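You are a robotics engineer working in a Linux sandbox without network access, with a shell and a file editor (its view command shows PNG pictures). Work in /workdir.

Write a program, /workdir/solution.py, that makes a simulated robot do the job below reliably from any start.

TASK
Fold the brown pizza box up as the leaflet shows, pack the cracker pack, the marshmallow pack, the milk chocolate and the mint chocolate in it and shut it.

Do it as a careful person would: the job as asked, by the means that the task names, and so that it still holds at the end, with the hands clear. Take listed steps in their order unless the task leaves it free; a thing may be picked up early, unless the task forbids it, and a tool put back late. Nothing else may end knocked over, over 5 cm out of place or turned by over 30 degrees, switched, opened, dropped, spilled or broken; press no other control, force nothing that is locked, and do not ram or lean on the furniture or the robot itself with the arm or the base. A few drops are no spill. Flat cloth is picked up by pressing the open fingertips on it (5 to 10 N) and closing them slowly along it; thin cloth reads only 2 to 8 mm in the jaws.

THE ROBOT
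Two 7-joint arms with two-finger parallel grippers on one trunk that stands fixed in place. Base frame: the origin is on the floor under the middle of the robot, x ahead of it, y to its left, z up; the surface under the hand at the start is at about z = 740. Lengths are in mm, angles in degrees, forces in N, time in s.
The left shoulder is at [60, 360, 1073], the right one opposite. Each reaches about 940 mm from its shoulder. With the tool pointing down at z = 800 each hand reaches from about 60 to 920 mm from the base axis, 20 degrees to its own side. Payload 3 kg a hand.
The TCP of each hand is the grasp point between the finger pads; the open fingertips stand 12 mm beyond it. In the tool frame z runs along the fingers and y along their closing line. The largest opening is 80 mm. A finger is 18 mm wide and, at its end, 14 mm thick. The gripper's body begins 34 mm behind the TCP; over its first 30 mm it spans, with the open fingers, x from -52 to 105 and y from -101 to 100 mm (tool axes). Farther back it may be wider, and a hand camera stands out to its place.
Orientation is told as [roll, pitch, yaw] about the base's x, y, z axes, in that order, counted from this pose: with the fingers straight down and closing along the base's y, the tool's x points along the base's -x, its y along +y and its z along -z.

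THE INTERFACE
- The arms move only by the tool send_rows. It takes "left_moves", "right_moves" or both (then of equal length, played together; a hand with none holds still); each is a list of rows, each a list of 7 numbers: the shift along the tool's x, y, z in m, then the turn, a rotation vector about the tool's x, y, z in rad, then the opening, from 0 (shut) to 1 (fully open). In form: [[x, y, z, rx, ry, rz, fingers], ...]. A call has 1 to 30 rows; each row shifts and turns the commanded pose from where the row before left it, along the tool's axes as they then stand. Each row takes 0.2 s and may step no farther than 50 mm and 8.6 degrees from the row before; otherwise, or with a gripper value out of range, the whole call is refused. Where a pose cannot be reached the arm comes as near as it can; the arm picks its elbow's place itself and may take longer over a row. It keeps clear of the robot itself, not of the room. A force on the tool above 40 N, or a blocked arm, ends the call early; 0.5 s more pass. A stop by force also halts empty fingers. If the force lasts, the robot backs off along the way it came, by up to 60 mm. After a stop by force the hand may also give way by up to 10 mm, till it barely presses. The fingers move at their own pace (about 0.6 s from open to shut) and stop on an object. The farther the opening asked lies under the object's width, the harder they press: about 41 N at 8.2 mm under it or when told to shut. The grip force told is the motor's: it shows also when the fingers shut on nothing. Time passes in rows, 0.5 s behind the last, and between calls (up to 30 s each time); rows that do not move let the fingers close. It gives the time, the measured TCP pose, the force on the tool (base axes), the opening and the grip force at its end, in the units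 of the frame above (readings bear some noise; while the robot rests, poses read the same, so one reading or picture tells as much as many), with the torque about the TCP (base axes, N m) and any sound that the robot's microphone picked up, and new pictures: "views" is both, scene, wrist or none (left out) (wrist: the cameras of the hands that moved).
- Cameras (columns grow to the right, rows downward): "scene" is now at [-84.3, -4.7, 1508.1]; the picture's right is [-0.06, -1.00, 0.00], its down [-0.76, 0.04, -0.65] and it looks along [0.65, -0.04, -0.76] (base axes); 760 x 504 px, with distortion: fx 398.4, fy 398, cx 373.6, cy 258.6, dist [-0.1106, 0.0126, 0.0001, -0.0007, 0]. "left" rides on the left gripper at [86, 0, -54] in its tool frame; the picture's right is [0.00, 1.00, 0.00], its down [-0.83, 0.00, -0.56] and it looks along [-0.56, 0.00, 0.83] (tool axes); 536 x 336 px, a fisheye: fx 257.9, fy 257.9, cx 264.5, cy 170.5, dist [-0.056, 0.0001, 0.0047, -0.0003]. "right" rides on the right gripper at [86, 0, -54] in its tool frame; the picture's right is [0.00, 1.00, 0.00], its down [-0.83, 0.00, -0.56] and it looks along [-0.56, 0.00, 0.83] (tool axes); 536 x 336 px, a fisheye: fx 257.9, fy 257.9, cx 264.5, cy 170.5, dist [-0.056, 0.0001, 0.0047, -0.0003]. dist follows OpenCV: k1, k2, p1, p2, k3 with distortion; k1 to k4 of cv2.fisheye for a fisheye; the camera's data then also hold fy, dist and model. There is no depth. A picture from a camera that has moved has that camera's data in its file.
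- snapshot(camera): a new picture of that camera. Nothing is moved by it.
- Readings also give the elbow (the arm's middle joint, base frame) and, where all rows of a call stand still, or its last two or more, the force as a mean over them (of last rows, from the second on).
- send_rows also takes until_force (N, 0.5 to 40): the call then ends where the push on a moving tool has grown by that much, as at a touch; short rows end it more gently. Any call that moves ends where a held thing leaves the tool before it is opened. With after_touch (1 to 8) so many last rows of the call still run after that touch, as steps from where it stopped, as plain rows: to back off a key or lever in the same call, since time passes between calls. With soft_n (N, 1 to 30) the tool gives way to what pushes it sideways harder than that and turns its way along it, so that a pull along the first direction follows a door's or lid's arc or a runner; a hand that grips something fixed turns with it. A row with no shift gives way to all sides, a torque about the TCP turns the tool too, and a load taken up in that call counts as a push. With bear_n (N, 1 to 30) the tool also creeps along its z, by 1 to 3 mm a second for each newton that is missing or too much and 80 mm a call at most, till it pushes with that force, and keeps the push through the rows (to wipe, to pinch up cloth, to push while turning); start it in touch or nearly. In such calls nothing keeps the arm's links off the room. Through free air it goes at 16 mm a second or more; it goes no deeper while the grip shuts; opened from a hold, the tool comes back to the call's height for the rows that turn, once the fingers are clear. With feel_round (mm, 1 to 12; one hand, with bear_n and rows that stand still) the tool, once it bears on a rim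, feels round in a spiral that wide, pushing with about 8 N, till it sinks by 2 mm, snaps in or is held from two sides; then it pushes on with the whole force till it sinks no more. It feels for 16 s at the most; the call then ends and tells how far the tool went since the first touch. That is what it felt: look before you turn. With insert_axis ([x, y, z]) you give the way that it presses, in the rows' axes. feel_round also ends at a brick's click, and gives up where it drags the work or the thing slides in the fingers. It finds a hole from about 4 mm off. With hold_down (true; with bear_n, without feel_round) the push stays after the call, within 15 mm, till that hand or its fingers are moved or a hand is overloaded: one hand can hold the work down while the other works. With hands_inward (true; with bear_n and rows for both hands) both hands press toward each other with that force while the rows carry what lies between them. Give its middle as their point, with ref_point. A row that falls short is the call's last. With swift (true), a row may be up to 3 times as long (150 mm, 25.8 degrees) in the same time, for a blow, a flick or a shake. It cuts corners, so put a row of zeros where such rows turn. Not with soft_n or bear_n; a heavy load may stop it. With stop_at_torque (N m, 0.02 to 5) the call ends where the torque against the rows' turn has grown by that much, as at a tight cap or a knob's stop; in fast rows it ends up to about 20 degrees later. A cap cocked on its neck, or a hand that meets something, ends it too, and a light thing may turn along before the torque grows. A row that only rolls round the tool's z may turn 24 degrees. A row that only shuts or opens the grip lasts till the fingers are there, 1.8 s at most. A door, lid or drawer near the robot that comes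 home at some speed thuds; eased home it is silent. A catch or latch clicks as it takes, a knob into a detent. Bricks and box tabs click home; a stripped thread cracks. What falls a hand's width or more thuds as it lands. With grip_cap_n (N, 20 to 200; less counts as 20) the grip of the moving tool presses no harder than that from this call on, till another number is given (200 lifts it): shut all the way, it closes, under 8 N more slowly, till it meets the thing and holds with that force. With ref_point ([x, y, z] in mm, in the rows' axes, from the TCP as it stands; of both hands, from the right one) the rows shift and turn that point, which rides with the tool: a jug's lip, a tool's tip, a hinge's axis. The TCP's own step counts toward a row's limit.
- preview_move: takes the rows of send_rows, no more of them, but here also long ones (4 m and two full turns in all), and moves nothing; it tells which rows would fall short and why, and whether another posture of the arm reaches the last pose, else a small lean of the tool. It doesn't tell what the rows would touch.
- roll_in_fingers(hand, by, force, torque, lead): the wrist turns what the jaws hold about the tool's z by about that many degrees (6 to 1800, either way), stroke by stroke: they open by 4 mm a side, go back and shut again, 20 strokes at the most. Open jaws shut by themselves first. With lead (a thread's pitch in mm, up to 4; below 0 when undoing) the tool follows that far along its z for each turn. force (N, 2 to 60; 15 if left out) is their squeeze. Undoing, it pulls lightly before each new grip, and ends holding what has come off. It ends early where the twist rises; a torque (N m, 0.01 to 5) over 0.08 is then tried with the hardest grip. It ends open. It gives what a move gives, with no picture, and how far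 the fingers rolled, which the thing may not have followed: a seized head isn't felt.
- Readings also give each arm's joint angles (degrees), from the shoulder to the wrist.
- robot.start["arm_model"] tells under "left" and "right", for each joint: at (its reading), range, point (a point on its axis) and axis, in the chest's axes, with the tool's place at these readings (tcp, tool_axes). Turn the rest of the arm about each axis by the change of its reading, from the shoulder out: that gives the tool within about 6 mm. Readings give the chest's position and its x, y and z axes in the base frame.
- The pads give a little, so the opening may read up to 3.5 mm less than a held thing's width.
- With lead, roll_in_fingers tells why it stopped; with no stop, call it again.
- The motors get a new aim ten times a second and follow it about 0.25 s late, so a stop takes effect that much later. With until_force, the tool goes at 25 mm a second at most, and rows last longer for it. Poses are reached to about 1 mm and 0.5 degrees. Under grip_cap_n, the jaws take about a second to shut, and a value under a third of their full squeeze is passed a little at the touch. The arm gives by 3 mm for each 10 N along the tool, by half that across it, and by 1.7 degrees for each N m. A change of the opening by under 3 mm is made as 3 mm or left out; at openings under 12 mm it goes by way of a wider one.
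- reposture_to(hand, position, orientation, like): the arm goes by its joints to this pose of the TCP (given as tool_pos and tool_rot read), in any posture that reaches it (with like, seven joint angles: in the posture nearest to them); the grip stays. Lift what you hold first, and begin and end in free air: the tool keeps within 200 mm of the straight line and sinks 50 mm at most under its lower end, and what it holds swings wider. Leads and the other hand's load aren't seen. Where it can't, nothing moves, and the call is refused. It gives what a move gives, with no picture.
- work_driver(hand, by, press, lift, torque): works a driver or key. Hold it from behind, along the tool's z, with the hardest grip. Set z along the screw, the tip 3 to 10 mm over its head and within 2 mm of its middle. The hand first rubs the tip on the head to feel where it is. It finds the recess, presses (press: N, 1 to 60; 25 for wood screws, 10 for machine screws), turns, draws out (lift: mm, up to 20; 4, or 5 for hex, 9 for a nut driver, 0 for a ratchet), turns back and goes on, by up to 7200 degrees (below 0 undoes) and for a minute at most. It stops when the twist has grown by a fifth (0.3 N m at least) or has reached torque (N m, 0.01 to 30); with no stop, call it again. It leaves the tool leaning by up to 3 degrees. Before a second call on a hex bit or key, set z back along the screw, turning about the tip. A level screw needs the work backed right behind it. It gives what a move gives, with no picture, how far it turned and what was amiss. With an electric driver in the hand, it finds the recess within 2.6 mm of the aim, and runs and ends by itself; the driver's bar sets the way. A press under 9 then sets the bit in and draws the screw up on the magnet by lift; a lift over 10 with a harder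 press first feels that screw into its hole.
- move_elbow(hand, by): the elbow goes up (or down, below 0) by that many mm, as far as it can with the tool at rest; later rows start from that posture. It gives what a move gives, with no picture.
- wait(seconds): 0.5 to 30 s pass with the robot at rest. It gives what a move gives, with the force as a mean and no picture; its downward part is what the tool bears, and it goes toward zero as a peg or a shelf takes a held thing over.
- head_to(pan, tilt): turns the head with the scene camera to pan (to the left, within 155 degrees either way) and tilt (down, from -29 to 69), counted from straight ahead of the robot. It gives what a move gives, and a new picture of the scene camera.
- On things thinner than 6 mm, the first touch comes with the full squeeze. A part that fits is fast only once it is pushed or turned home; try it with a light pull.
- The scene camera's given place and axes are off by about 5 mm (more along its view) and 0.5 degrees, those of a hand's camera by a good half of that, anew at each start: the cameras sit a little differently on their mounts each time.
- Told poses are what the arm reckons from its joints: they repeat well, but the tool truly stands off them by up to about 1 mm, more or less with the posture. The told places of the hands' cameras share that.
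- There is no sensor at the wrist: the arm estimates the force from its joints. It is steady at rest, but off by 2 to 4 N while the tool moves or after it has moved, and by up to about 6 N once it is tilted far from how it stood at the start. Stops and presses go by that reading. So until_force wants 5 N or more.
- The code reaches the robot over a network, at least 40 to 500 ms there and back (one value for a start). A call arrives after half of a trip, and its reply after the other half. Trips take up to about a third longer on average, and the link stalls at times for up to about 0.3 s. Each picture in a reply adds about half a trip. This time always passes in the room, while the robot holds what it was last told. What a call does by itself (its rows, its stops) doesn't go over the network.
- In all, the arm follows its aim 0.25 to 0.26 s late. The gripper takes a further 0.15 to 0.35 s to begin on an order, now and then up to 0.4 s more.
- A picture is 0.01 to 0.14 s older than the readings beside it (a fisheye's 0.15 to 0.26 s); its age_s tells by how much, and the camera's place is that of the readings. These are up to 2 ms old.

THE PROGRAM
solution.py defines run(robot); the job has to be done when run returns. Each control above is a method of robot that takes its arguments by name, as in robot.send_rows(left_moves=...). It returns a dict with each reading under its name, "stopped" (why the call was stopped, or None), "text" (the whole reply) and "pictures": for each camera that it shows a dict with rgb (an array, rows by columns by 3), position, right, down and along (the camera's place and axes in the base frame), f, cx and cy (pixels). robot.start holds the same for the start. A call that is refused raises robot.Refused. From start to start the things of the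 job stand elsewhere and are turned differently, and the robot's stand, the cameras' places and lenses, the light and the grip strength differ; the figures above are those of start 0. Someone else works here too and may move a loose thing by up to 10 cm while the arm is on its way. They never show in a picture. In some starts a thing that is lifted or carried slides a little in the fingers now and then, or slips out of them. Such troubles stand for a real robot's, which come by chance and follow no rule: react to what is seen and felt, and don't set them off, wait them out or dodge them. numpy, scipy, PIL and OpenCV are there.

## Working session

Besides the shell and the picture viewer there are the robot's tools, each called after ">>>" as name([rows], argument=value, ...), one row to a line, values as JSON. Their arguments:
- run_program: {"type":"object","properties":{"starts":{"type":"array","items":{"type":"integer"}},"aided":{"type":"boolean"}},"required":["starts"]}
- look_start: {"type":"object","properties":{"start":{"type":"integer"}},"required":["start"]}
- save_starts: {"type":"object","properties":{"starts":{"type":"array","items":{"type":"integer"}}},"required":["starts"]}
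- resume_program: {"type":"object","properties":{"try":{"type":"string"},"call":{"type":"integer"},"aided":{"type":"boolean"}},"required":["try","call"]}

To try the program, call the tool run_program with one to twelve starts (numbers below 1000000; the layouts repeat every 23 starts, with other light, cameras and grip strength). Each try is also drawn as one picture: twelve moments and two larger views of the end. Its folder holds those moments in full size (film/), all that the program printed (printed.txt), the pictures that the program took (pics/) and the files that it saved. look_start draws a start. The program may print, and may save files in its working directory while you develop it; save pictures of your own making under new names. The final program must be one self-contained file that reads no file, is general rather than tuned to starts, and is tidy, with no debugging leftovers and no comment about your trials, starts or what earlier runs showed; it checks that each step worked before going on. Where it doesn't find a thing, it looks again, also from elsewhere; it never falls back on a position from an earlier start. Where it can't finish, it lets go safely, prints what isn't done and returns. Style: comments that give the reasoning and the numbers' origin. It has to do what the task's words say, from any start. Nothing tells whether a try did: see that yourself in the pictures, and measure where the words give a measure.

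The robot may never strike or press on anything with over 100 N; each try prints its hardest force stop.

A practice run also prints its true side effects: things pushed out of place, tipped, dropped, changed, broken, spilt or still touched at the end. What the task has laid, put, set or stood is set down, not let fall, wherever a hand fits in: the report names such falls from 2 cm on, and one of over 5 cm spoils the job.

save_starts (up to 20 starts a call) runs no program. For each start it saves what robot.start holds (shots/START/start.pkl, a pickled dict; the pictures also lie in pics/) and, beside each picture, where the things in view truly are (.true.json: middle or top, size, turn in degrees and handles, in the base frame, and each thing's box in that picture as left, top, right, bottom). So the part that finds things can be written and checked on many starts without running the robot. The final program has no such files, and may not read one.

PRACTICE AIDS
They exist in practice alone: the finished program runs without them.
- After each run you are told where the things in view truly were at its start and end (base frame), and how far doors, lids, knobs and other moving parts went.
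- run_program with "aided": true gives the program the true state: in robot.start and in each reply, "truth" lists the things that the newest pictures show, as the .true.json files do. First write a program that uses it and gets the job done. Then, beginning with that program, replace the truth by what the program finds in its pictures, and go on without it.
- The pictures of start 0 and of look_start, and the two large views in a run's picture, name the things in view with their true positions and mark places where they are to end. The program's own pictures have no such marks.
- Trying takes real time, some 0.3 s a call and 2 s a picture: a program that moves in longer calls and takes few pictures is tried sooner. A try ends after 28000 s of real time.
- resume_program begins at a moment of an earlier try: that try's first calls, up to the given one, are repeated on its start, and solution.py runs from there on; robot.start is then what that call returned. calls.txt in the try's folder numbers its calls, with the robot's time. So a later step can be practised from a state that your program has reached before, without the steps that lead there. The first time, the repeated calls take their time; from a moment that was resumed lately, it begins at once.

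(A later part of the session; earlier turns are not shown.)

```bash
cd /workdir; awk '/>> fold_flap/{f=1} />> pack$/{f=0} f' runs/070_start209/log.txt | grep -v "snapshot\|reposture" | cut -c1-230 | head -70; echo ......; awk '/>> shut/{f=1} f' runs/070_start209/log.txt | grep -v "snapshot\|reposture" | cut -c1-260 | head -75
```

```text
  >> fold_flap
244 t535 R5 | [-131, 43, 233] F[0, -1, 0] o79.5 | [67, 229, 212] F[1, 3, 0] o0.0 
    >> clamp
245 t537 L7 | [0, -81, 82] F[-1, -1, 1] o30.2 | [68, 229, 212] F[2, 3, -2] o0.0 
246 t539 L4 | [0, -81, 23] F[0, -2, 1] o30.2 | [68, 229, 212] F[2, 3, -2] o0.0 
247 t541 L2 | [0, -81, 23] F[0, -1, 1] o9.0 | [68, 229, 212] F[2, 3, -2] o0.0 
    >> drag
      MOVED brown pizza box [444, -38, 742] [426, -55, 742] since 247 tilt 0
248 t542 L4 | [15, -100, 23] F[-1, 0, 1] o9.2 | [68, 229, 212] F[2, 3, -2] o0.0 
249 t545 R12 | [0, -81, 23] F[0, -1, 1] o9.2 | [-3, 307, 143] F[1, 2, -1] o0.0 
    >> raise_rims
250 t547 R2 | [0, -81, 23] F[0, -1, 2] o9.2 | [-3, 343, 75] F[0, 2, -1] o0.0 
      >> feel_table
251 t548 R3 | [0, -81, 23] F[0, -1, 2] o9.2 | [-3, 343, 18] F[2, 5, 0] o0.0 
252 t551 R9 | [0, -81, 23] F[0, -1, 2] o9.2 | [-2, 344, 15] F[2, 3, 3] o0.0 
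      >> buckle
253 t552 R3 | [0, -81, 23] F[0, -1, 1] o9.2 | [-3, 342, 16] F[1, 4, -2] o0.0 
254 t555 R10 | [1, -83, 23] F[0, -6, 1] o9.2 | [-2, 336, 16] F[2, 6, 1] o0.0 
255 t557 R5 | [1, -84, 22] F[1, -9, 2] o9.2 | [-1, 334, 17] F[1, 11, 0] o0.0 
256 t559 R5 | [1, -85, 22] F[0, -9, 2] o9.2 | [-1, 334, 25] F[1, 10, -2] o0.0 
257 t562 R13 | [1, -89, 22] F[-1, -18, 2] o9.2 | [0, 328, 28] F[2, 23, 0] o0.0 
258 t564 R5 | [2, -89, 23] F[-1, -19, 3] o9.2 | [0, 326, 30] F[1, 26, 3] o0.0 
259 t565 R3 | [2, -90, 23] F[-1, -19, 3] o9.2 | [0, 326, 32] F[1, 26, 4] o0.0 
260 t567 R2 | [2, -90, 22] F[0, -21, 4] o9.2 | [0, 324, 33] F[0, 29, 7] o0.0 
261 t572 R20 | [1, -86, 22] F[-1, -12, 2] o9.2 | [-1, 314, 51] F[2, 11, 5] o0.0 
262 t574 R6 | [0, -80, 23] F[0, -2, 0] o9.0 | [-3, 333, 38] F[0, 4, -1] o0.0 
263 t575 R3 | [0, -81, 23] F[0, -2, 0] o9.0 | [-2, 340, 42] F[1, 3, -1] o0.0 
264 t576 R2 | [0, -81, 23] F[0, -2, 0] o9.0 | [-3, 345, 38] F[0, 1, -1] o0.0 
265 t578 R6 | [0, -81, 23] F[-1, -1, 0] o9.2 | [-2, 338, 19] F[1, 3, -1] o0.0 
266 t580 R3 | [0, -81, 23] F[-1, -1, 0] o9.2 | [-2, 336, 24] F[2, 2, 0] o0.0 
      >> push_over right
267 t584 R16 | [0, -82, 23] F[0, -4, 1] o9.2 | [-3, 300, 46] F[2, 6, 0] o0.0 
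268 t587 wait  | [0, -81, 23] F[0, -3, 2] o9.2 | [-3, 299, 46] F[1, 6, 0] o0.0 
269 t589 R7 | [0, -81, 22] F[-1, -2, 2] o9.2 | [-3, 330, 31] F[3, 4, 0] o0.0 
270 t590 R3 | [0, -81, 23] F[0, -2, 1] o9.2 | [-2, 344, 27] F[1, 3, -2] o0.0 
271 t592 R2 | [0, -81, 22] F[0, -1, 1] o9.2 | [-2, 344, 105] F[2, 3, -4] o0.0 
272 t593 R5 | [0, -81, 23] F[1, -1, 1] o9.2 | [99, 227, 194] F[0, 2, -1] o0.0 
    >> drag
      MOVED brown pizza box [426, -55, 742] [443, -73, 742] since 272 tilt 0
273 t595 L3 | [18, -63, 23] F[0, -1, 2] o9.2 | [99, 227, 194] F[-1, 3, 0] o0.0 
274 t596 L2 | [0, -81, 22] F[0, -1, 1] o30.2 | [81, 209, 194] F[-1, 3, -1] o0.0 
    >> rims_stand
      >> look
275 t598 L3 | [0, -81, 120] F[0, -2, 1] o30.2 | [81, 209, 194] F[1, 2, -1] o0.0 
276 t600 L6R6 | [-131, 39, 232] F[-1, -1, 0] o79.5 | [130, 39, 232] F[2, 3, -1] o79.5 
        >> locate
280 t605 ['fold_flap'] box [444, -76, -89] err [-2.9, 0.3, -0.7] share [0.51, 0.5] true {'right side': 89, 'front wall': 89, 'right front ear': 90, 'right back ear': 84, 'wall top': 88, 'left side': 89, 'inner wall': 91, 'left fro
      >> measure flap
      measured flap 51 q 0.58
      -> flap 48
......
  >> shut
    >> look
370 t791 L6R6 | [-130, 39, 232] F[0, -1, 0] o80.1 | [130, 40, 232] F[3, 2, 0] o79.5 
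      >> locate
374 t797 ['shut'] box [443, -76, -89] err [-3.0, 0.8, -0.6] share [0.51] true {'right side': 89, 'front wall': 89, 'right front ear': 90, 'right back ear': 84, 'wall top': 88, 'left side': 89, 'inner wall': 91, 'left front ear': 90, 'left back ear': 86} est {'
    >> keep_place
    >> clamp
375 t801 L7 | [-86, -80, 86] F[-1, -2, 0] o29.7 | [126, 37, 232] F[1, 4, -2] o79.5  LIMl6=-26
376 t803 L4 | [-43, -80, 43] F[-1, -3, 0] o29.7 | [126, 37, 232] F[1, 4, -2] o79.5  LIMl6=-29
377 t804 L2 | [-43, -80, 43] F[-1, -3, 0] o9.2 | [126, 37, 232] F[1, 4, -2] o79.5  LIMl6=-29
    >> raise_back
378 t808 R9 | [-43, -80, 43] F[-2, -4, 2] o9.2 | [1, 304, 92] F[2, 4, -1] o33.6  LIMl6=-30
379 t810 R5 | [-43, -80, 43] F[-2, -3, 0] o9.2 | [0, 304, 28] F[2, 3, 0] o33.6  LIMl6=-30
380 t812 R4 | [-43, -80, 43] F[-1, -4, -1] o9.2 | [0, 292, 31] F[4, 4, 0] o33.6  LIMl6=-30
381 t814 R1 | [-43, -80, 43] F[-1, -5, -1] o9.2 | [0, 292, 32] F[1, 6, 1] o2.5  LIMl6=-30
382 t819 R22 | [-42, -80, 44] F[2, -2, 1] o9.2 | [-1, 54, 229] F[-1, 4, -5] o2.5  LIMl6=-30
383 t822 wait  | [-42, -80, 44] F[1, -2, 2] o9.2 | [-1, 54, 229] F[-2, 4, -4] o2.5  LIMl6=-30
384 t824 R11 | [-43, -79, 44] F[0, -1, 0] o9.2 | [-1, 258, 146] F[1, 1, -1] o2.5  LIMl6=-30
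385 t827 R2 | [-43, -80, 43] F[-1, -3, -1] o9.2 | [0, 259, 147] F[2, 1, -1] o79.8  LIMl6=-30
386 t828 R3 | [-43, -80, 43] F[-1, -2, -1] o9.2 | [0, 257, 124] F[2, 3, 0] o79.8  LIMl6=-30
387 t830 L2 | [-43, -80, 43] F[-1, -2, -1] o30.2 | [0, 257, 124] F[2, 3, -1] o79.8  LIMl6=-30
388 t831 L2 | [-78, -80, 78] F[-1, -2, -1] o30.2 | [0, 257, 124] F[1, 2, -1] o79.8  LIMl6=-28
    >> lower_lid
389 t833 L2 | [-77, -87, 73] F[-1, -2, 0] o0.0 | [0, 257, 124] F[2, 3, 0] o79.8  LIMl6=-32
390 t834 L5 | [-77, -86, 64] F[-1, -2, 12] o0.0 | [0, 257, 124] F[2, 3, 0] o79.8  LIMl6=-31
391 t841 R30 | [-77, -86, 64] F[-2, -3, 12] o0.0 | [0, -32, 190] F[1, 2, 3] o79.8  LIMl6=-32
392 t843 R6 | [-77, -86, 64] F[-1, -3, 12] o0.0 | [-1, -66, 163] F[1, 4, 0] o79.8  LIMl6=-32
393 t845 L3 | [-127, -87, 85] F[-1, -2, -1] o0.0 | [0, -66, 163] F[1, 3, 0] o79.8  LIMl6=-26
394 t846 R4 | [-127, -87, 85] F[-1, -2, -1] o0.0 | [0, -78, 141] F[0, 6, -1] o79.8  LIMl6=-26
    >> tuck_flap
395 t850 L12 | [-33, 120, 36] F[0, 0, 2] o0.0 | [0, -78, 141] F[1, 3, 0] o79.8 
396 t852 L4 | [-34, 108, 37] F[0, 0, 1] o0.0 | [0, -78, 141] F[1, 3, 0] o79.8 
397 t854 R8 | [-34, 110, 37] F[0, 2, 0] o0.0 | [0, -37, 134] F[3, -1, 4] o80.1 
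398 t861 R30 | [-34, 110, 37] F[0, 2, 0] o0.0 | [-1, -31, 76] F[3, -2, 1] o80.1 
399 t863 R5 | [-34, 109, 37] F[0, 1, 1] o0.0 | [-1, -32, 73] F[3, 1, -2] o80.1 
400 t865 R6 | [-33, 108, 37] F[1, -2, 1] o0.0 | [0, -51, 80] F[2, 2, -1] o79.8 
401 t868 R11 | [-33, 108, 37] F[1, -2, 1] o0.0 | [0, -51, 62] F[3, 3, 3] o79.8 
402 t870 L10R10 | [-34, 130, 44] F[1, -1, 0] o0.0 | [0, -38, 114] F[1, 4, -2] o79.8 
403 t872 L3R3 | [-129, 140, 104] F[1, -1, 1] o0.0 | [1, -21, 185] F[1, 5, 0] o79.8 
404 t873 R2 | [-129, 140, 104] F[-1, -1, 2] o0.0 | [0, -20, 250] F[0, 3, -1] o79.8 
405 t874 L1 | [-129, 140, 120] F[1, -2, 0] o0.0 | [0, -20, 250] F[1, 4, -1] o79.8 
406 t876 L5R5 | [-130, 40, 232] F[1, -1, 0] o80.1 | [130, 41, 232] F[2, 3, -1] o79.8 
    >> locate
410 t879 ['shut'] box [443, -76, -89] err [-2.0, 0.8, 0.4] share [0.24, 0.17] true {'right side': 90, 'right front ear': 90, 'right back ear': 87, 'left side': 90, 'left front ear': 90, 'left back ear': 87, 'right lid wing': 89, 'lid': 56, 'lid flap': -37, 'le
    >> locate_by_pack
410 t879 ['shut'] box [444, -78, -88] err [-3.5, 0.1, -0.9] share [0.27, 0.25, 0.22] true {'right side': 90, 'right front ear': 90, 'right back ear': 87, 'left side': 90, 'left front ear': 90, 'left back ear': 87, 'right lid wing': 89, 'lid': 56, 'lid flap': -
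    >> lower_lid
411 t886 L8 | [-77, -88, 72] F[-1, -3, -1] o0.0 | [129, 36, 232] F[2, 3, 0] o79.8  LIMl6=-33
412 t888 L5 | [-77, -87, 64] F[-3, -4, 14] o0.0 | [129, 36, 232] F[2, 4, 0] o79.8  LIMl6=-33
413 t890 R4 | [-77, -87, 64] F[-2, -4, 13] o0.0 | [0, 52, 284] F[0, 4, -1] o79.8  LIMl6=-33
414 t892 R8 | [-77, -87, 64] F[-2, -4, 14] o0.0 | [1, 52, 194] F[2, 2, 0] o79.8  LIMl6=-33
      MOVED brown pizza box [444, -74, 741] [436, -78, 741] since 414 tilt 0
      MOVED cracker pack [487, -73, 754] [479, -78, 754] since 414 tilt 0
      MOVED marshmallow pack [412, -76, 755] [404, -77, 755] since 414 tilt 0
      MOVED milk chocolate [487, -72, 773] [478, -78, 773] since 414 tilt 0
      MOVED mint chocolate [417, -77, 775] [409, -79, 775] since 414 tilt 0
415 t895 R30 | [-78, -89, 65] F[-3, -4, 2] o0.0 | [3, -27, 183] F[2, 3, -2] o79.8 stopped in row 11 (right hand): the force on the tool passed its limit at 5 LIMl6=-33
416 t897 L30R30 | [-79, -91, 65] F[-1, -4, 4] o0.0 | [-1, -36, 181] F[1, 7, 1] o80.1 stopped in row 6 (right hand): the force on the tool passed its limit at 53 LIMl6=-32
417 t899 L29R29 | [-79, -91, 65] F[-2, -4, 3] o0.0 | [-1, -38, 178] F[0, 6, 1] o80.1 stopped in row 5 (right hand): the force on the tool passed its limit at 57 LIMl6=-32
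   !! lower_lid Trouble('stopped in row 5 (right hand): the force on the tool passed its limit at 57 N (the readings are from after the stop); the commanded pose is n
    >> let_go
418 t900 L3R3 | [-79, -91, 65] F[-3, -4, 4] o0.0 | [-2, -40, 177] F[1, 2, 3] o79.8  LIMl6=-32
419 t903 L5R5 | [-117, -91, 95] F[-2, -4, -1] o0.0 | [-2, -42, 227] F[3, 4, 1] o79.8  LIMl6=-28
420 t904 R1 | [-117, -91, 95] F[-1, -4, -1] o0.0 | [-2, -42, 248] F[2, 4, -1] o79.8  LIMl6=-28
421 t905 L1 | [-117, -90, 119] F[-1, -5, -1] o0.0 | [-2, -42, 249] F[2, 5, -1] o79.8  LIMl6=-25
422 t907 L7R7 | [-130, 40, 231] F[-1, -1, 1] o79.5 | [129, 40, 229] F[2, 0, -1] o79.8 
    >> locate
426 t910 ['shut'] box [444, -78, -88] err [3.0, -15.2, -6.9] share [0.33, 0.1] true {'right side': 89, 'back wall': 49, 'right back ear': 86, 'left side': 90, 'left front ear': 90, 'left back ear': 87, 'right lid wing': 88, 'lid': 54, 'lid flap': -37, 'left li
    >> locate_by_pack
426 t910 ['shut'] box [432, -84, -94] err [-3.2, -3.5, -0.5] share [0.25, 0.24, 0.2] true {'right side': 89, 'back wall': 49, 'right back ear': 86, 'left side': 90, 'left front ear': 90, 'left back ear': 87, 'right lid wing': 88, 'lid': 54, 'lid flap': -37, 'l
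    >> lower_lid
427 t916 L8 | [-76, -87, 73] F[0, -3, 0] o0.0 | [117, 66, 232] F[0, 3, 0] o79.8 
428 t918 L5 | [-76, -87, 65] F[-1, -3, 15] o0.0 | [117, 66, 232] F[0, 3, 0] o79.8 
429 t919 R4 | [-76, -87, 65] F[0, -3, 16] o0.0 | [0, 54, 285] F[0, 2, -1] o79.8 
430 t922 R8 | [-76, -87, 65] F[-1, -3, 16] o0.0 | [-1, 55, 195] F[0, 3, 0] o79.8 
```

```bash
cd /workdir; for s in 219 217 211; do echo == $s; awk '/>> lower_lid/{f=1} f' runs/070_start$s/log.txt | grep -v "snapshot\|reposture" | cut -c1-130 | head -17; grep "measured flap" runs/070_start$s/log.txt; done; ls runs/070_start209/film runs/069_start209/film; grep "'shut'" runs/070_start209/log.txt | head -2 | cut -c1-600; grep -h "fold_flap'\] box" runs/070_start209/log.txt | cut -c1-700
```

```text
== 219
    >> lower_lid
381 t742 L2 | [-77, -87, 74] F[1, -2, 4] o0.0 | [-1, 257, 126] F[1, -1, 0] o79.7  LIMl6=-33
382 t744 L5 | [-77, -88, 65] F[0, -2, 16] o0.0 | [-1, 257, 126] F[0, 0, 0] o79.7  LIMl6=-33
383 t750 R30 | [-77, -88, 64] F[1, -1, 16] o0.0 | [0, -32, 190] F[-1, 3, 1] o79.9  LIMl6=-33
384 t752 R6 | [-77, -87, 64] F[0, -1, 16] o0.0 | [0, -66, 163] F[0, 2, 0] o79.9  LIMl6=-33
385 t754 L3 | [-126, -88, 86] F[2, -2, 3] o0.0 | [0, -65, 163] F[1, 1, 1] o79.8  LIMl6=-28
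386 t755 R4 | [-127, -88, 86] F[2, -2, 3] o0.0 | [0, -79, 141] F[0, 0, 2] o79.9  LIMl6=-27
    >> tuck_flap
387 t758 L12 | [-34, 120, 38] F[1, -3, 3] o0.0 | [0, -79, 141] F[0, 0, 1] o79.8 
388 t760 L4 | [-34, 107, 37] F[0, -2, 1] o0.0 | [0, -79, 141] F[0, 0, 1] o79.7 
389 t762 R8 | [-34, 107, 38] F[0, -3, 2] o0.0 | [0, -36, 134] F[0, 0, 0] o79.7 
390 t769 R30 | [-34, 107, 37] F[0, 0, 2] o0.0 | [0, -30, 76] F[1, -2, 1] o79.9 
391 t770 R5 | [-34, 107, 37] F[0, -2, 2] o0.0 | [0, -32, 74] F[2, -1, 3] o79.9 
      MOVED brown pizza box [442, -76, 741] [431, -76, 741] since 391 tilt 0
      MOVED cracker pack [488, -78, 754] [477, -78, 754] since 391 tilt 0
      MOVED marshmallow pack [417, -77, 755] [406, -77, 755] since 391 tilt 0
      MOVED milk chocolate [489, -74, 773] [478, -75, 773] since 391 tilt 0
      measured flap 54 q 0.43
== 217
    >> lower_lid
339 t632 L2 | [-77, -87, 72] F[0, -1, 2] o0.0 | [1, 257, 125] F[3, -1, -2] o79.8  LIMl6=-33
340 t634 L5 | [-77, -86, 64] F[-2, -5, 17] o0.0 | [1, 257, 125] F[1, 0, -1] o79.8  LIMl6=-34
341 t641 R30 | [-77, -86, 64] F[-1, -4, 16] o0.0 | [0, -31, 190] F[2, 1, -2] o79.8  LIMl6=-34
342 t642 R6 | [-77, -86, 64] F[-1, -4, 15] o0.0 | [0, -66, 163] F[2, 2, -1] o79.8  LIMl6=-34
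343 t644 L3 | [-127, -87, 84] F[1, -2, 0] o0.0 | [1, -66, 163] F[2, 1, 0] o79.8  LIMl6=-28
344 t645 R4 | [-127, -87, 84] F[1, -2, 1] o0.0 | [1, -78, 141] F[1, 0, 0] o79.8  LIMl6=-28
    >> tuck_flap
345 t648 L12 | [-35, 120, 37] F[0, -1, 1] o0.0 | [0, -78, 141] F[3, -1, -2] o79.8 
346 t649 L4 | [-35, 107, 37] F[2, 0, 0] o0.0 | [0, -78, 141] F[2, -1, -2] o79.8 
347 t652 R8 | [-35, 107, 37] F[1, -2, 1] o0.0 | [0, -35, 134] F[2, 0, 0] o79.4 
348 t658 R30 | [-35, 108, 37] F[-1, 1, 0] o0.0 | [1, -30, 76] F[3, -2, -1] o80.1 
349 t660 R5 | [-35, 107, 37] F[-1, 0, 0] o0.0 | [1, -32, 74] F[2, -3, 2] o80.1 
      MOVED brown pizza box [452, -120, 741] [442, -119, 741] since 349 tilt 0
      MOVED cracker pack [498, -124, 754] [487, -123, 754] since 349 tilt 0
      MOVED marshmallow pack [423, -118, 755] [412, -118, 755] since 349 tilt 0
      MOVED milk chocolate [498, -122, 773] [487, -122, 773] since 349 tilt 0
      measured flap 54 q 0.68
== 211
    >> lower_lid
375 t708 L2 | [-77, -87, 72] F[0, 2, -1] o0.0 | [-1, 256, 124] F[0, 0, 1] o79.6 
376 t710 L5 | [-78, -86, 64] F[0, 1, 15] o0.0 | [0, 256, 125] F[1, 0, 2] o79.6 
377 t716 R30 | [-78, -86, 64] F[-1, 0, 14] o0.0 | [0, -32, 188] F[2, 2, 0] o79.6 
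378 t718 R6 | [-78, -86, 64] F[-1, 0, 14] o0.0 | [0, -66, 162] F[3, 2, 2] o79.6 
379 t719 L3 | [-128, -87, 85] F[1, 0, -1] o0.0 | [0, -66, 162] F[3, 1, 2] o79.6 
380 t721 R4 | [-128, -87, 84] F[0, 0, -1] o0.0 | [1, -79, 139] F[2, 1, 0] o79.6 
    >> tuck_flap
381 t724 L12 | [-34, 120, 37] F[-1, -1, 1] o0.0 | [0, -79, 139] F[2, 0, 2] o79.6 
382 t725 L4 | [-34, 107, 37] F[1, 2, 0] o0.0 | [0, -79, 139] F[2, 0, 2] o79.6 
383 t727 R8 | [-34, 107, 37] F[0, 1, 1] o0.0 | [0, -36, 133] F[1, 2, 0] o79.6 
384 t734 R30 | [-34, 108, 37] F[-1, 2, -1] o0.0 | [1, -30, 75] F[1, -2, 1] o80.0 
385 t735 R5 | [-34, 107, 37] F[-1, 1, -1] o0.0 | [1, -32, 73] F[0, -1, 4] o80.0 
      MOVED brown pizza box [509, -2, 741] [501, 1, 741] since 385 tilt 0
      MOVED cracker pack [550, -19, 754] [542, -16, 754] since 385 tilt 0
      MOVED marshmallow pack [488, 7, 755] [480, 10, 755] since 385 tilt 0
      MOVED milk chocolate [550, -21, 773] [542, -18, 773] since 385 tilt 0
      measured flap 54 q 0.78
runs/069_start209/film:
00_0s.png
01_41s.png
02_80s.png
03_103s.png
04_149s.png
05_210s.png
06_306s.png
07_426s.png
08_595s.png
09_697s.png
10_815s.png
11_936s.png

runs/070_start209/film:
00_0s.png
01_41s.png
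02_79s.png
03_117s.png
04_166s.png
05_238s.png
06_305s.png
07_423s.png
08_580s.png
09_715s.png
10_841s.png
11_954s.png
374 t797 ['shut'] box [443, -76, -89] err [-3.0, 0.8, -0.6] share [0.51] true {'right side': 89, 'front wall': 89, 'right front ear': 90, 'right back ear': 84, 'wall top': 88, 'left side': 89, 'inner wall': 91, 'left front ear': 90, 'left back ear': 86} est {'left side': 89, 'right side': 89, 'left front ear': 90, 'right back ear': 84, 'left back ear': 90, 'right front ear': 90, 'front': 90, 'top': 86, 'inner': 94, 'left wing': 87, 'right wing': 89, 'flap': 48}
410 t879 ['shut'] box [443, -76, -89] err [-2.0, 0.8, 0.4] share [0.24, 0.17] true {'right side': 90, 'right front ear': 90, 'right back ear': 87, 'left side': 90, 'left front ear': 90, 'left back ear': 87, 'right lid wing': 89, 'lid': 56, 'lid flap': -37, 'left lid wing': 90} est {'left side': 89, 'right side': 89, 'left front ear': 90, 'right back ear': 84, 'left back ear': 90, 'right front ear': 90, 'front': 90, 'top': 86, 'inner': 94, 'left wing': 87, 'right wing': 89, 'flap': 86, 'back': 87, 'lid': 93}
280 t605 ['fold_flap'] box [444, -76, -89] err [-2.9, 0.3, -0.7] share [0.51, 0.5] true {'right side': 89, 'front wall': 89, 'right front ear': 90, 'right back ear': 84, 'wall top': 88, 'left side': 89, 'inner wall': 91, 'left front ear': 90, 'left back ear': 86} est {'left side': 89, 'right side': 89, 'left front ear': 90, 'right back ear': 84, 'left back ear': 90, 'right front ear': 90, 'front': 90, 'top': 86, 'inner': 94, 'left wing': 87, 'right wing': 89, 'flap': 54}
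```

```bash
cd /workdir; python3 - <<'E'
import cv2,numpy as np
t=[]
for f in ('runs/070_start209/film/10_841s.png','runs/069_start209/film/10_815s.png'):
    a=cv2.imread(f); print(a.shape); h,w=a.shape[:2]
    a=a[int(.2*h):int(.8*h),int(.35*w):int(.75*w)]
    t.append(cv2.resize((255*(a/255.)**.7).astype('uint8'),(760,756),interpolation=cv2.INTER_CUBIC))
cv2.imwrite('/tmp/s.png',np.hstack(t))
E
grep -h "measured flap" runs/06[0-7]*/log.txt | awk '{print $3}' | sort -n | uniq -c; grep -h -A1 "measured flap" runs/06[0-7]*/log.txt runs/070*/log.txt | grep -e '->' | awk '{print $3}' | sort -n | uniq -c | tr '\n' ' '; grep -l "locate_by_pack" runs/0[5-7]*/log.txt
```

```text
(400, 640, 3)
(400, 640, 3)
      1 45
      6 48
      9 51
      6 54
      7 57
      1 47       3 48       2 49       2 50       3 51       4 52       4 53       2 54       1 55       5 56       3 58       2 59       1 60 runs/059_start38/log.txt
runs/059_start51/log.txt
runs/059_start57/log.txt
runs/059_start62/log.txt
runs/060_start38/log.txt
runs/060_start51/log.txt
runs/060_start57/log.txt
runs/060_start62/log.txt
runs/070_start209/log.txt
```

View /tmp/s.png

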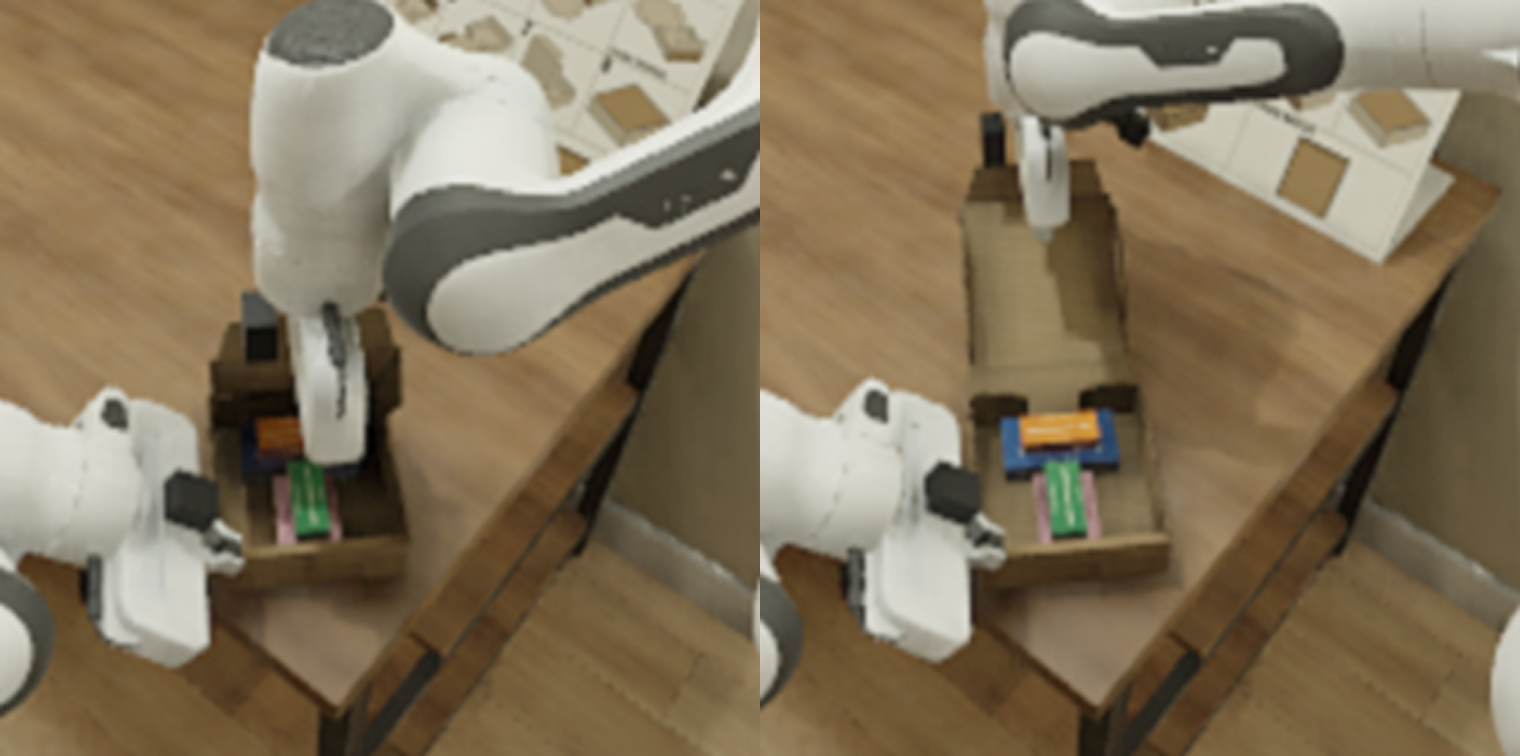

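```bash
cd /workdir; cat dev/hook.py; cat dev/x4.py | head -60; cat dev/p2.py
```

```text
# ===== development hooks (not part of the final program) =====
import pickle as _pk, time as _tm
_log = open('log.txt', 'w')
def _w(*a, show=False):
    print(*a, file=_log, flush=True)
    if show: print(*a)
def _r(v, d=0): return np.round(np.array(v, float), d).tolist() if d else np.round(np.array(v, float)).astype(int).tolist()
_NM = {'front wall': 'front', 'wall top': 'top', 'inner wall': 'inner', 'back wall': 'back', 'lid flap': 'flap'}
_RANGE = [[-164.0, 164.0], [-99.0, 99.0], [-164.0, 164.0], [6.0, 174.0], [-164.0, 164.0], [-33.0, 179.0], [-209.0, 119.0]]
class _Spy:
    def __init__(s, robot):
        s.r, s.start, s.Refused, s.n, s.t, s.truth, s.pic = robot, robot.start, robot.Refused, 0, 0, {}, 0
    def __getattr__(s, name):
        def call(**k):
            s.n += 1
            try: r = getattr(s.r, name)(**k)
            except s.Refused as e:
                _w(s.n, name, 'REFUSED', str(e)[:200], show=True); raise
            s.t = r.get('time_s', s.t)
            for t in r.get('truth') or []:
                o = s.truth.get(t['name'])
                if o and t['name'] in (*PACKS, 'brown pizza box') and np.linalg.norm(vec(*t['centre']) - o['centre']) > 8: _w('      MOVED', t['name'], _r(o['centre']), _r(t['centre']), 'since', o['at'], 'tilt', t.get('tilt'))
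                s.truth[t['name']] = dict(t, at=s.n)
            if name == 'snapshot': _w(s.n, 'snapshot', k['camera']); return r
            what = ''.join(h[0].upper() + str(len(k[h + '_moves'])) for h in HANDS if h + '_moves' in k) or name + ' ' + k.get('hand', '')
            notes = [l for l in r['text'].split('\n') if 'heard' in l or 'out of reach' in l]
            j = _job[0]; loc = (lambda p: j.box.into(p)) if j and j.box else (lambda p: p); rot = (lambda f: f @ j.box.axes) if j and j.box else (lambda f: f)
            _w(s.n, f't{s.t:.0f}', what, *[f"| {_r(loc(vec(*r[h + '_tool_pos'])))} F{_r(rot(vec(*r[h + '_contact_force'])))} o{r[h + '_opening']:.1f}" for h in HANDS],
               *([_r(r[k['hand'] + '_joint angles'])] if 'hand' in k else []), (r['stopped'] or '')[:75], *[l[-90:] for l in notes],
               *[f'LIM{h[0]}{i + 1}={q:.0f}' for h in HANDS for i, (q, (lo, hi)) in enumerate(zip(r[h + '_joint angles'], _RANGE)) if min(q - lo, hi - q) < 8])
            if name == 'send_rows' and set(_stack) & set(_TRACE):
                for cam in _TRACE[(set(_stack) & set(_TRACE)).pop()].split():
                    s.n += 1
                    for t in s.r.snapshot(camera=cam).get('truth') or []: s.truth[t['name']] = dict(t, at=s.n)
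                b = s.truth.get('brown pizza box')
                _w('        true', {''.join(w[0] for w in k.split()): v for k, v in _true_state(s)[1].items()}, b and (_r(loc(vec(*b['centre']))), b.get('tilt')))
            if (r['stopped'] and 'until_force' not in k) or any('reach' in l for l in notes): print(s.n, _stack[-1:], (r['stopped'] or '')[:60], *[l[-75:] for l in notes])
            return r
        return call
_job, _stack, _looks, _TRACE = [None], [], [], {}
def _true_state(spy):
    T = {k: t for k, t in spy.truth.items() if t['at'] >= spy.n - 1}
    ang = {k[16:]: round(t['now']) for k, t in T.items() if k.startswith('brown pizza box ') and 'now' in t and abs(t['now']) > 2}
    return T, ang
def _wrap(name):
    f = getattr(Job, name)
    def g(self, *a, **k):
        _job[0] = self; _stack.append(name); spy = self.robot; c0 = _tm.process_time()
        _w('  ' * len(_stack) + '>>', name, *[x for x in a if isinstance(x, (str, dict)) and len(str(x)) < 40])
        try: return f(self, *a, **k)
        except Exception as e:
            _w('   !!', name, repr(e)[:150])
            if not isinstance(e, Trouble) and len(_stack) == 1: import traceback; _w(traceback.format_exc()[-900:], show=True)
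            raise
        finally:
            _stack.pop()
            if name in ('locate', 'survey', 'locate_by_pack'):
                T, ang = _true_state(spy); b = T.get('brown pizza box') or spy.truth.get('brown pizza box')
                e = b and self.box and _r([*self.box.into(vec(*b['centre']))[:2], wrap(b['yaw'] - self.box.yaw)], 1)
                _w(spy.n, f't{spy.t:.0f}', _stack[:1], 'box', self.box and _r([*self.box.origin[:2], self.box.yaw]), 'err', e, 'share', sorted(set(_shares))[::-1][:3], 'true', ang, 'est', {k: round(v) for k, v in self.folds.items()})
                _shares.clear()
                _looks.append(dict(n=spy.n, step=list(_stack), box=self.box and (*self.box.origin, self.box.yaw), folds=dict(self.folds), mounts=dict(self.mounts), card=self.card, truth=T,
                                   table=self.table and (*self.table.origin, self.table.yaw), packs={k: (*f.origin, f.yaw) for k, f in self.packs.items()},
                                   pics=[(v.name, v.picture) for v in self.views]))
                _pk.dump(_looks, open('looks.pkl', 'wb'))
            if name == 'measure': _w('      ->', a[0], round(self.angle(a[0])))
            if name in ('see_packs', 'find_packs'):
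                for p, fr in self.packs.items():
                    t = spy.truth.get(p)
                    if t and t['at'] == spy.n: _w('      ', p, _r([*fr.origin[:2], fr.yaw]), 'err', _r([*fr.into(vec(*t['centre']))[:2], wrap(t['yaw'] - fr.yaw, 180)], 1), 'z', t['centre'][2])
            if not _stack: print(name, spy.n, f't{spy.t:.0f}', end='; ')
    setattr(Job, name, g)
for _n, _f in list(vars(Job).items()):
    if callable(_f) and _n not in '__init__ go go_together rise fly view blocks_beside blocks_now blocks_later grasp_for lies_handy spot_for check_pinch work_room stand_aside insist angle views_from_above supports held_frame end_overhangs set_box gap flat_in'.split(): _wrap(_n)
_shares, _sm, _mf = [], share_met, measure_fold
def share_met(*a):
    v = _sm(*a); _shares.append(round(float(v), 2)); return v
def measure_fold(*a):
    r = _mf(*a); _w('      measured', a[3], r[0], 'q', round(float(r[1]), 2)); return r
_fp, _fits = fit_pack, []
def fit_pack(views, card, name, around):
    f = _fp(views, card, name, around); j = _job[0]; t = j.robot.truth.get(name)
    c = f and f.out((0, 0, PACKS[name][2] / 2))
    _w('      FIT', name, f and (_r(j.box.into(c)), 'yaw', round(wrap(f.yaw - j.box.yaw, 180)), 'tilt', round(f.tilt)), 'true', t and (_r(j.box.into(vec(*t['centre']))), round(wrap(t['yaw'] - j.box.yaw, 180)), t['tilt']))
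    _fits.append(dict(name=name, card=card, around=around.origin, truth=t, mounts=dict(j.mounts), box=(*j.box.origin, j.box.yaw), packs={k: (*p.origin, p.yaw) for k, p in j.packs.items()}, packed=set(j.packed), pics=[(v.name, v.picture) for v in views]))
    _pk.dump(_fits, open('fits.pkl', 'wb'))
    return f
_run = run
def run(robot):
    _run(_Spy(robot))
# practice: the first tuck is given up, so that the lid springs open
_tuck, _tucks = Job.tuck_flap, []
def _fail_once(self):
    _tucks.append(1)
    if len(_tucks) == 1:
        self.go('left', backstop(-170, 110, 110), backstop(-60, 110, 90), backstop(-25, 100, 32))
        self.go('left', backstop(-25, 75, 32), step=4)
        raise Trouble('practice')
    _tuck(self)
Job.tuck_flap = _fail_once


# ---------------------------------------------------------------------------------------------------
# The arms
# ---------------------------------------------------------------------------------------------------
TIP = 12                            # the fingertips stand this far beyond the TCP
FINGER_X, FINGER_Y = 9, 14          # half a finger's width, and its thickness at the tip
DOWN = np.diag([-1.0, 1.0, -1.0])   # the tool's axes at the orientation [0, 0, 0]
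SHOULDER = {hand: vec(60, -360 * k, 1073) for hand, k in SIDE.items()}
# From the arm model: upper arm and forearm span 719 mm, the wrist's middle lies 210 mm behind the TCP and
# 88 mm beside the tool's axis, and joint 7 turns from -209 to 119.
STRETCH = 705


class Slip(Trouble):
    """What the jaws held has left them."""


class OutOfReach(Trouble):
    """An arm came only as near to a pose as it could."""


def hand_at(tip, along, camera, opening=0):
    """The pose with the middle of the fingertips at tip, the fingers along a direction and the camera to a side."""
    z = unit(along)
    x = unit(camera - z * (z @ camera))
    return Pose(np.asarray(tip, float) - TIP * z, np.array([x, np.cross(z, x), z]).T, opening)


def corner_at(point, outward, lean=0, camera=1):
    """Shut fingers whose lower edge is at the point, ready to push against outward.  The hand leans outward by
    lean; its camera is on the outer side (1) or the inner one (-1)."""
    across = outward * cos(lean) - Z * sin(lean)
    return hand_at(point + FINGER_X * across, -Z * cos(lean) - outward * sin(lean), camera * across)


def raised(pose, up):
    return pose._replace(p=pose.p + up * Z)


def drawn_back(pose, distance):
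    return pose._replace(p=pose.p - distance * pose.R[:, 2])


def reach_of(hand, pose):
    """How far the arm has to span for the pose (p may be many points), and about where its joint 7 then stands."""
    x, y, z = np.moveaxis((SHOULDER[hand] - pose.p) @ pose.R, -1, 0)
    twist = wrap(45 - SIDE[hand] * np.degrees(np.arctan2(y, x)), 360) - 45
    beyond, radius = twist - np.clip(twist, -203, 113), np.hypot(x, y)
    return np.sqrt((z + 210) ** 2 + radius ** 2 + 88 ** 2 - 2 * 88 * radius * cos(beyond)), twist


def within_reach(hand, pose):
    """The pose, brought as much nearer to the shoulder as the arm needs."""
    while reach_of(hand, pose)[0] > STRETCH - 20:
        pose = pose._replace(p=pose.p + 10 * unit((SHOULDER[hand] - pose.p) * (1, 1, 0)))
    return pose


class Arms:
    """Moves the hands through poses in the base frame.  Keeps the commanded poses, from which rows count."""

    def __init__(self, robot):
        self.robot, self.reply, self.clicks = robot, robot.start, 0
        self.carrying = None            # the hand that holds a pack
        self.aim = {hand: self.measured(hand) for hand in HANDS}

    def measured(self, hand):
        R = Rotation.from_euler('xyz', self.reply[hand + '_tool_rot'], degrees=True).as_matrix() @ DOWN
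        return Pose(vec(*self.reply[hand + '_tool_pos']), R, self.opening(hand))

    def opening(self, hand):
        return self.reply[hand + '_opening']

    def force(self, hand):
        return vec(*self.reply[hand + '_contact_force'])

    def note(self, reply):
        self.reply = reply
        self.clicks += reply['text'].count('click')

    def wait(self, seconds):
        self.note(self.robot.wait(seconds=seconds))

    def take_measured(self, hand):
        """After a stop, rows count from where the arm stands, less what it gives under its load (by the data sheet)."""
        p, R, _ = self.measured(hand)
        load = self.force(hand) @ R * (np.linalg.norm(self.force(hand)) > 5)
        self.aim[hand] = Pose(p - R @ (load * (0.15, 0.15, 0.3)), R, self.aim[hand].opening)

    def reposture(self, hand, pose, elbow_out=True):
        """Goes to a pose in free air, in a set posture: rows alone let the posture drift.  With the elbows out
        and low, both hands can work close together.  Says whether the robot could do it."""
        span, twist = reach_of(hand, pose)
        x, y, _ = pose.p - SHOULDER[hand]
        bearing, elbow = SIDE[hand] * math.degrees(math.atan2(y, x)), min(250 - span / 4, 150)
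        like = ([bearing - 80, 35, 88, elbow, -42, 55, twist + 30] if elbow_out else
                [bearing, span / 4 - 112, 0, elbow, 0, 50, twist])
        rpy = Rotation.from_matrix(pose.R @ DOWN).as_euler('xyz', degrees=True)
        try:
            self.note(self.robot.reposture_to(hand=hand, position=pose.p.tolist(), orientation=rpy.tolist(),
                                              like=[float(angle) for angle in like]))
        except self.robot.Refused:
            return False
        self.take_measured(hand)
        return not self.reply['stopped']

    def track(self, paths, step=40, rows=1):
        """Cuts straight moves through the poses into rows of at most step mm and 8 degrees, alike for both hands."""
        tracks, last = {hand: [] for hand in paths}, self.aim
        for poses in zip(*paths.values()):
            goals = dict(zip(paths, poses))
            shifts = {h: goal.p - last[h].p for h, goal in goals.items()}
            turns = {h: Rotation.from_matrix(last[h].R.T @ goal.R) for h, goal in goals.items()}
            n = math.ceil(max(rows, *(np.linalg.norm(s) / step for s in shifts.values()),
                              *(math.degrees(t.magnitude()) / 8 for t in turns.values())) - 1e-6)
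            for h, goal in goals.items():
                tracks[h] += [Pose(last[h].p + shifts[h] * k / n,
                                   last[h].R @ Rotation.from_rotvec(turns[h].as_rotvec() * k / n).as_matrix(),
                                   goal.opening) for k in range(1, n + 1)]
            last = goals
        return tracks

    def send(self, tracks, **options):
        """One call.  Gives the number of the row in which it was stopped, or 0."""
        for hand, track in tracks.items():
            options[hand + '_moves'] = [
                [*(a.R.T @ (b.p - a.p) / 1000).tolist(), *Rotation.from_matrix(a.R.T @ b.R).as_rotvec().tolist(),
                 float(np.clip(b.opening / 80, 0, 1))] for a, b in zip([self.aim[hand]] + track, track)]
        self.note(self.robot.send_rows(**options))
        self.aim.update({hand: track[-1] for hand, track in tracks.items()})
        stopped = self.reply['stopped']
        for hand in HANDS:
            if stopped or hand + ' hand out of reach' in self.reply['text']:
                self.take_measured(hand)
        # No pack is under 30 mm wide.  Card that snaps over between the jaws is told as a loss too, but is none.
        if self.carrying and ('held thing' in (stopped or '') or self.opening(self.carrying) < 10):
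            self.carrying = None
            raise Slip('the pack slipped out')
        row = re.search(r'row (\d+)', stopped or '')
        return int(row[1]) if row else int(bool(stopped))

    def move(self, paths, step=40, rows=1, **options):
        """Moves the hands through their lists of poses.  A brief peak of force stops the robot and makes both
        hands give way; they then rejoin their paths a little before that row.  A third stop is a real obstacle."""
        tracks, stops = self.track(paths, step, rows), 0
        goals = {hand: track[-1] for hand, track in tracks.items()}
        while any(tracks.values()):
            before = dict(self.aim)
            row = self.send({hand: track[:30] for hand, track in tracks.items()}, **options)
            if row:
                stops += 0.5 if 'held thing' in self.reply['stopped'] else 1
                if stops >= 3:
                    raise Trouble(self.reply['stopped'])
                length = len(max(tracks.values(), key=len))
                tracks = {h: ([before[h]] + tracks.get(h, [before[h]] * length))[max(row - 3, 0):] for h in HANDS}
                rejoin = self.track({hand: track[:1] for hand, track in tracks.items()}, step=6)
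                tracks = {hand: rejoin[hand] + track[1:] for hand, track in tracks.items()}
            else:
                rest = {hand: track[30:] for hand, track in tracks.items()}
                tracks = self.track(rest, 45)
        if any(np.linalg.norm(self.aim[hand].p - goal.p) > 1 for hand, goal in goals.items()):
            self.send({hand: track[:30] for hand, track in self.track({h: [g] for h, g in goals.items()}, step).items()})
            if any(np.linalg.norm(self.aim[hand].p - goal.p) > 8 for hand, goal in goals.items()):
                raise OutOfReach('a pose is out of reach')

    def lower(self, hand, pose, force):
        """Goes to the pose unless it meets this force on the way.  Says whether it got there."""
        return not self.send(self.track({hand: [pose]}, step=5), until_force=force)
```

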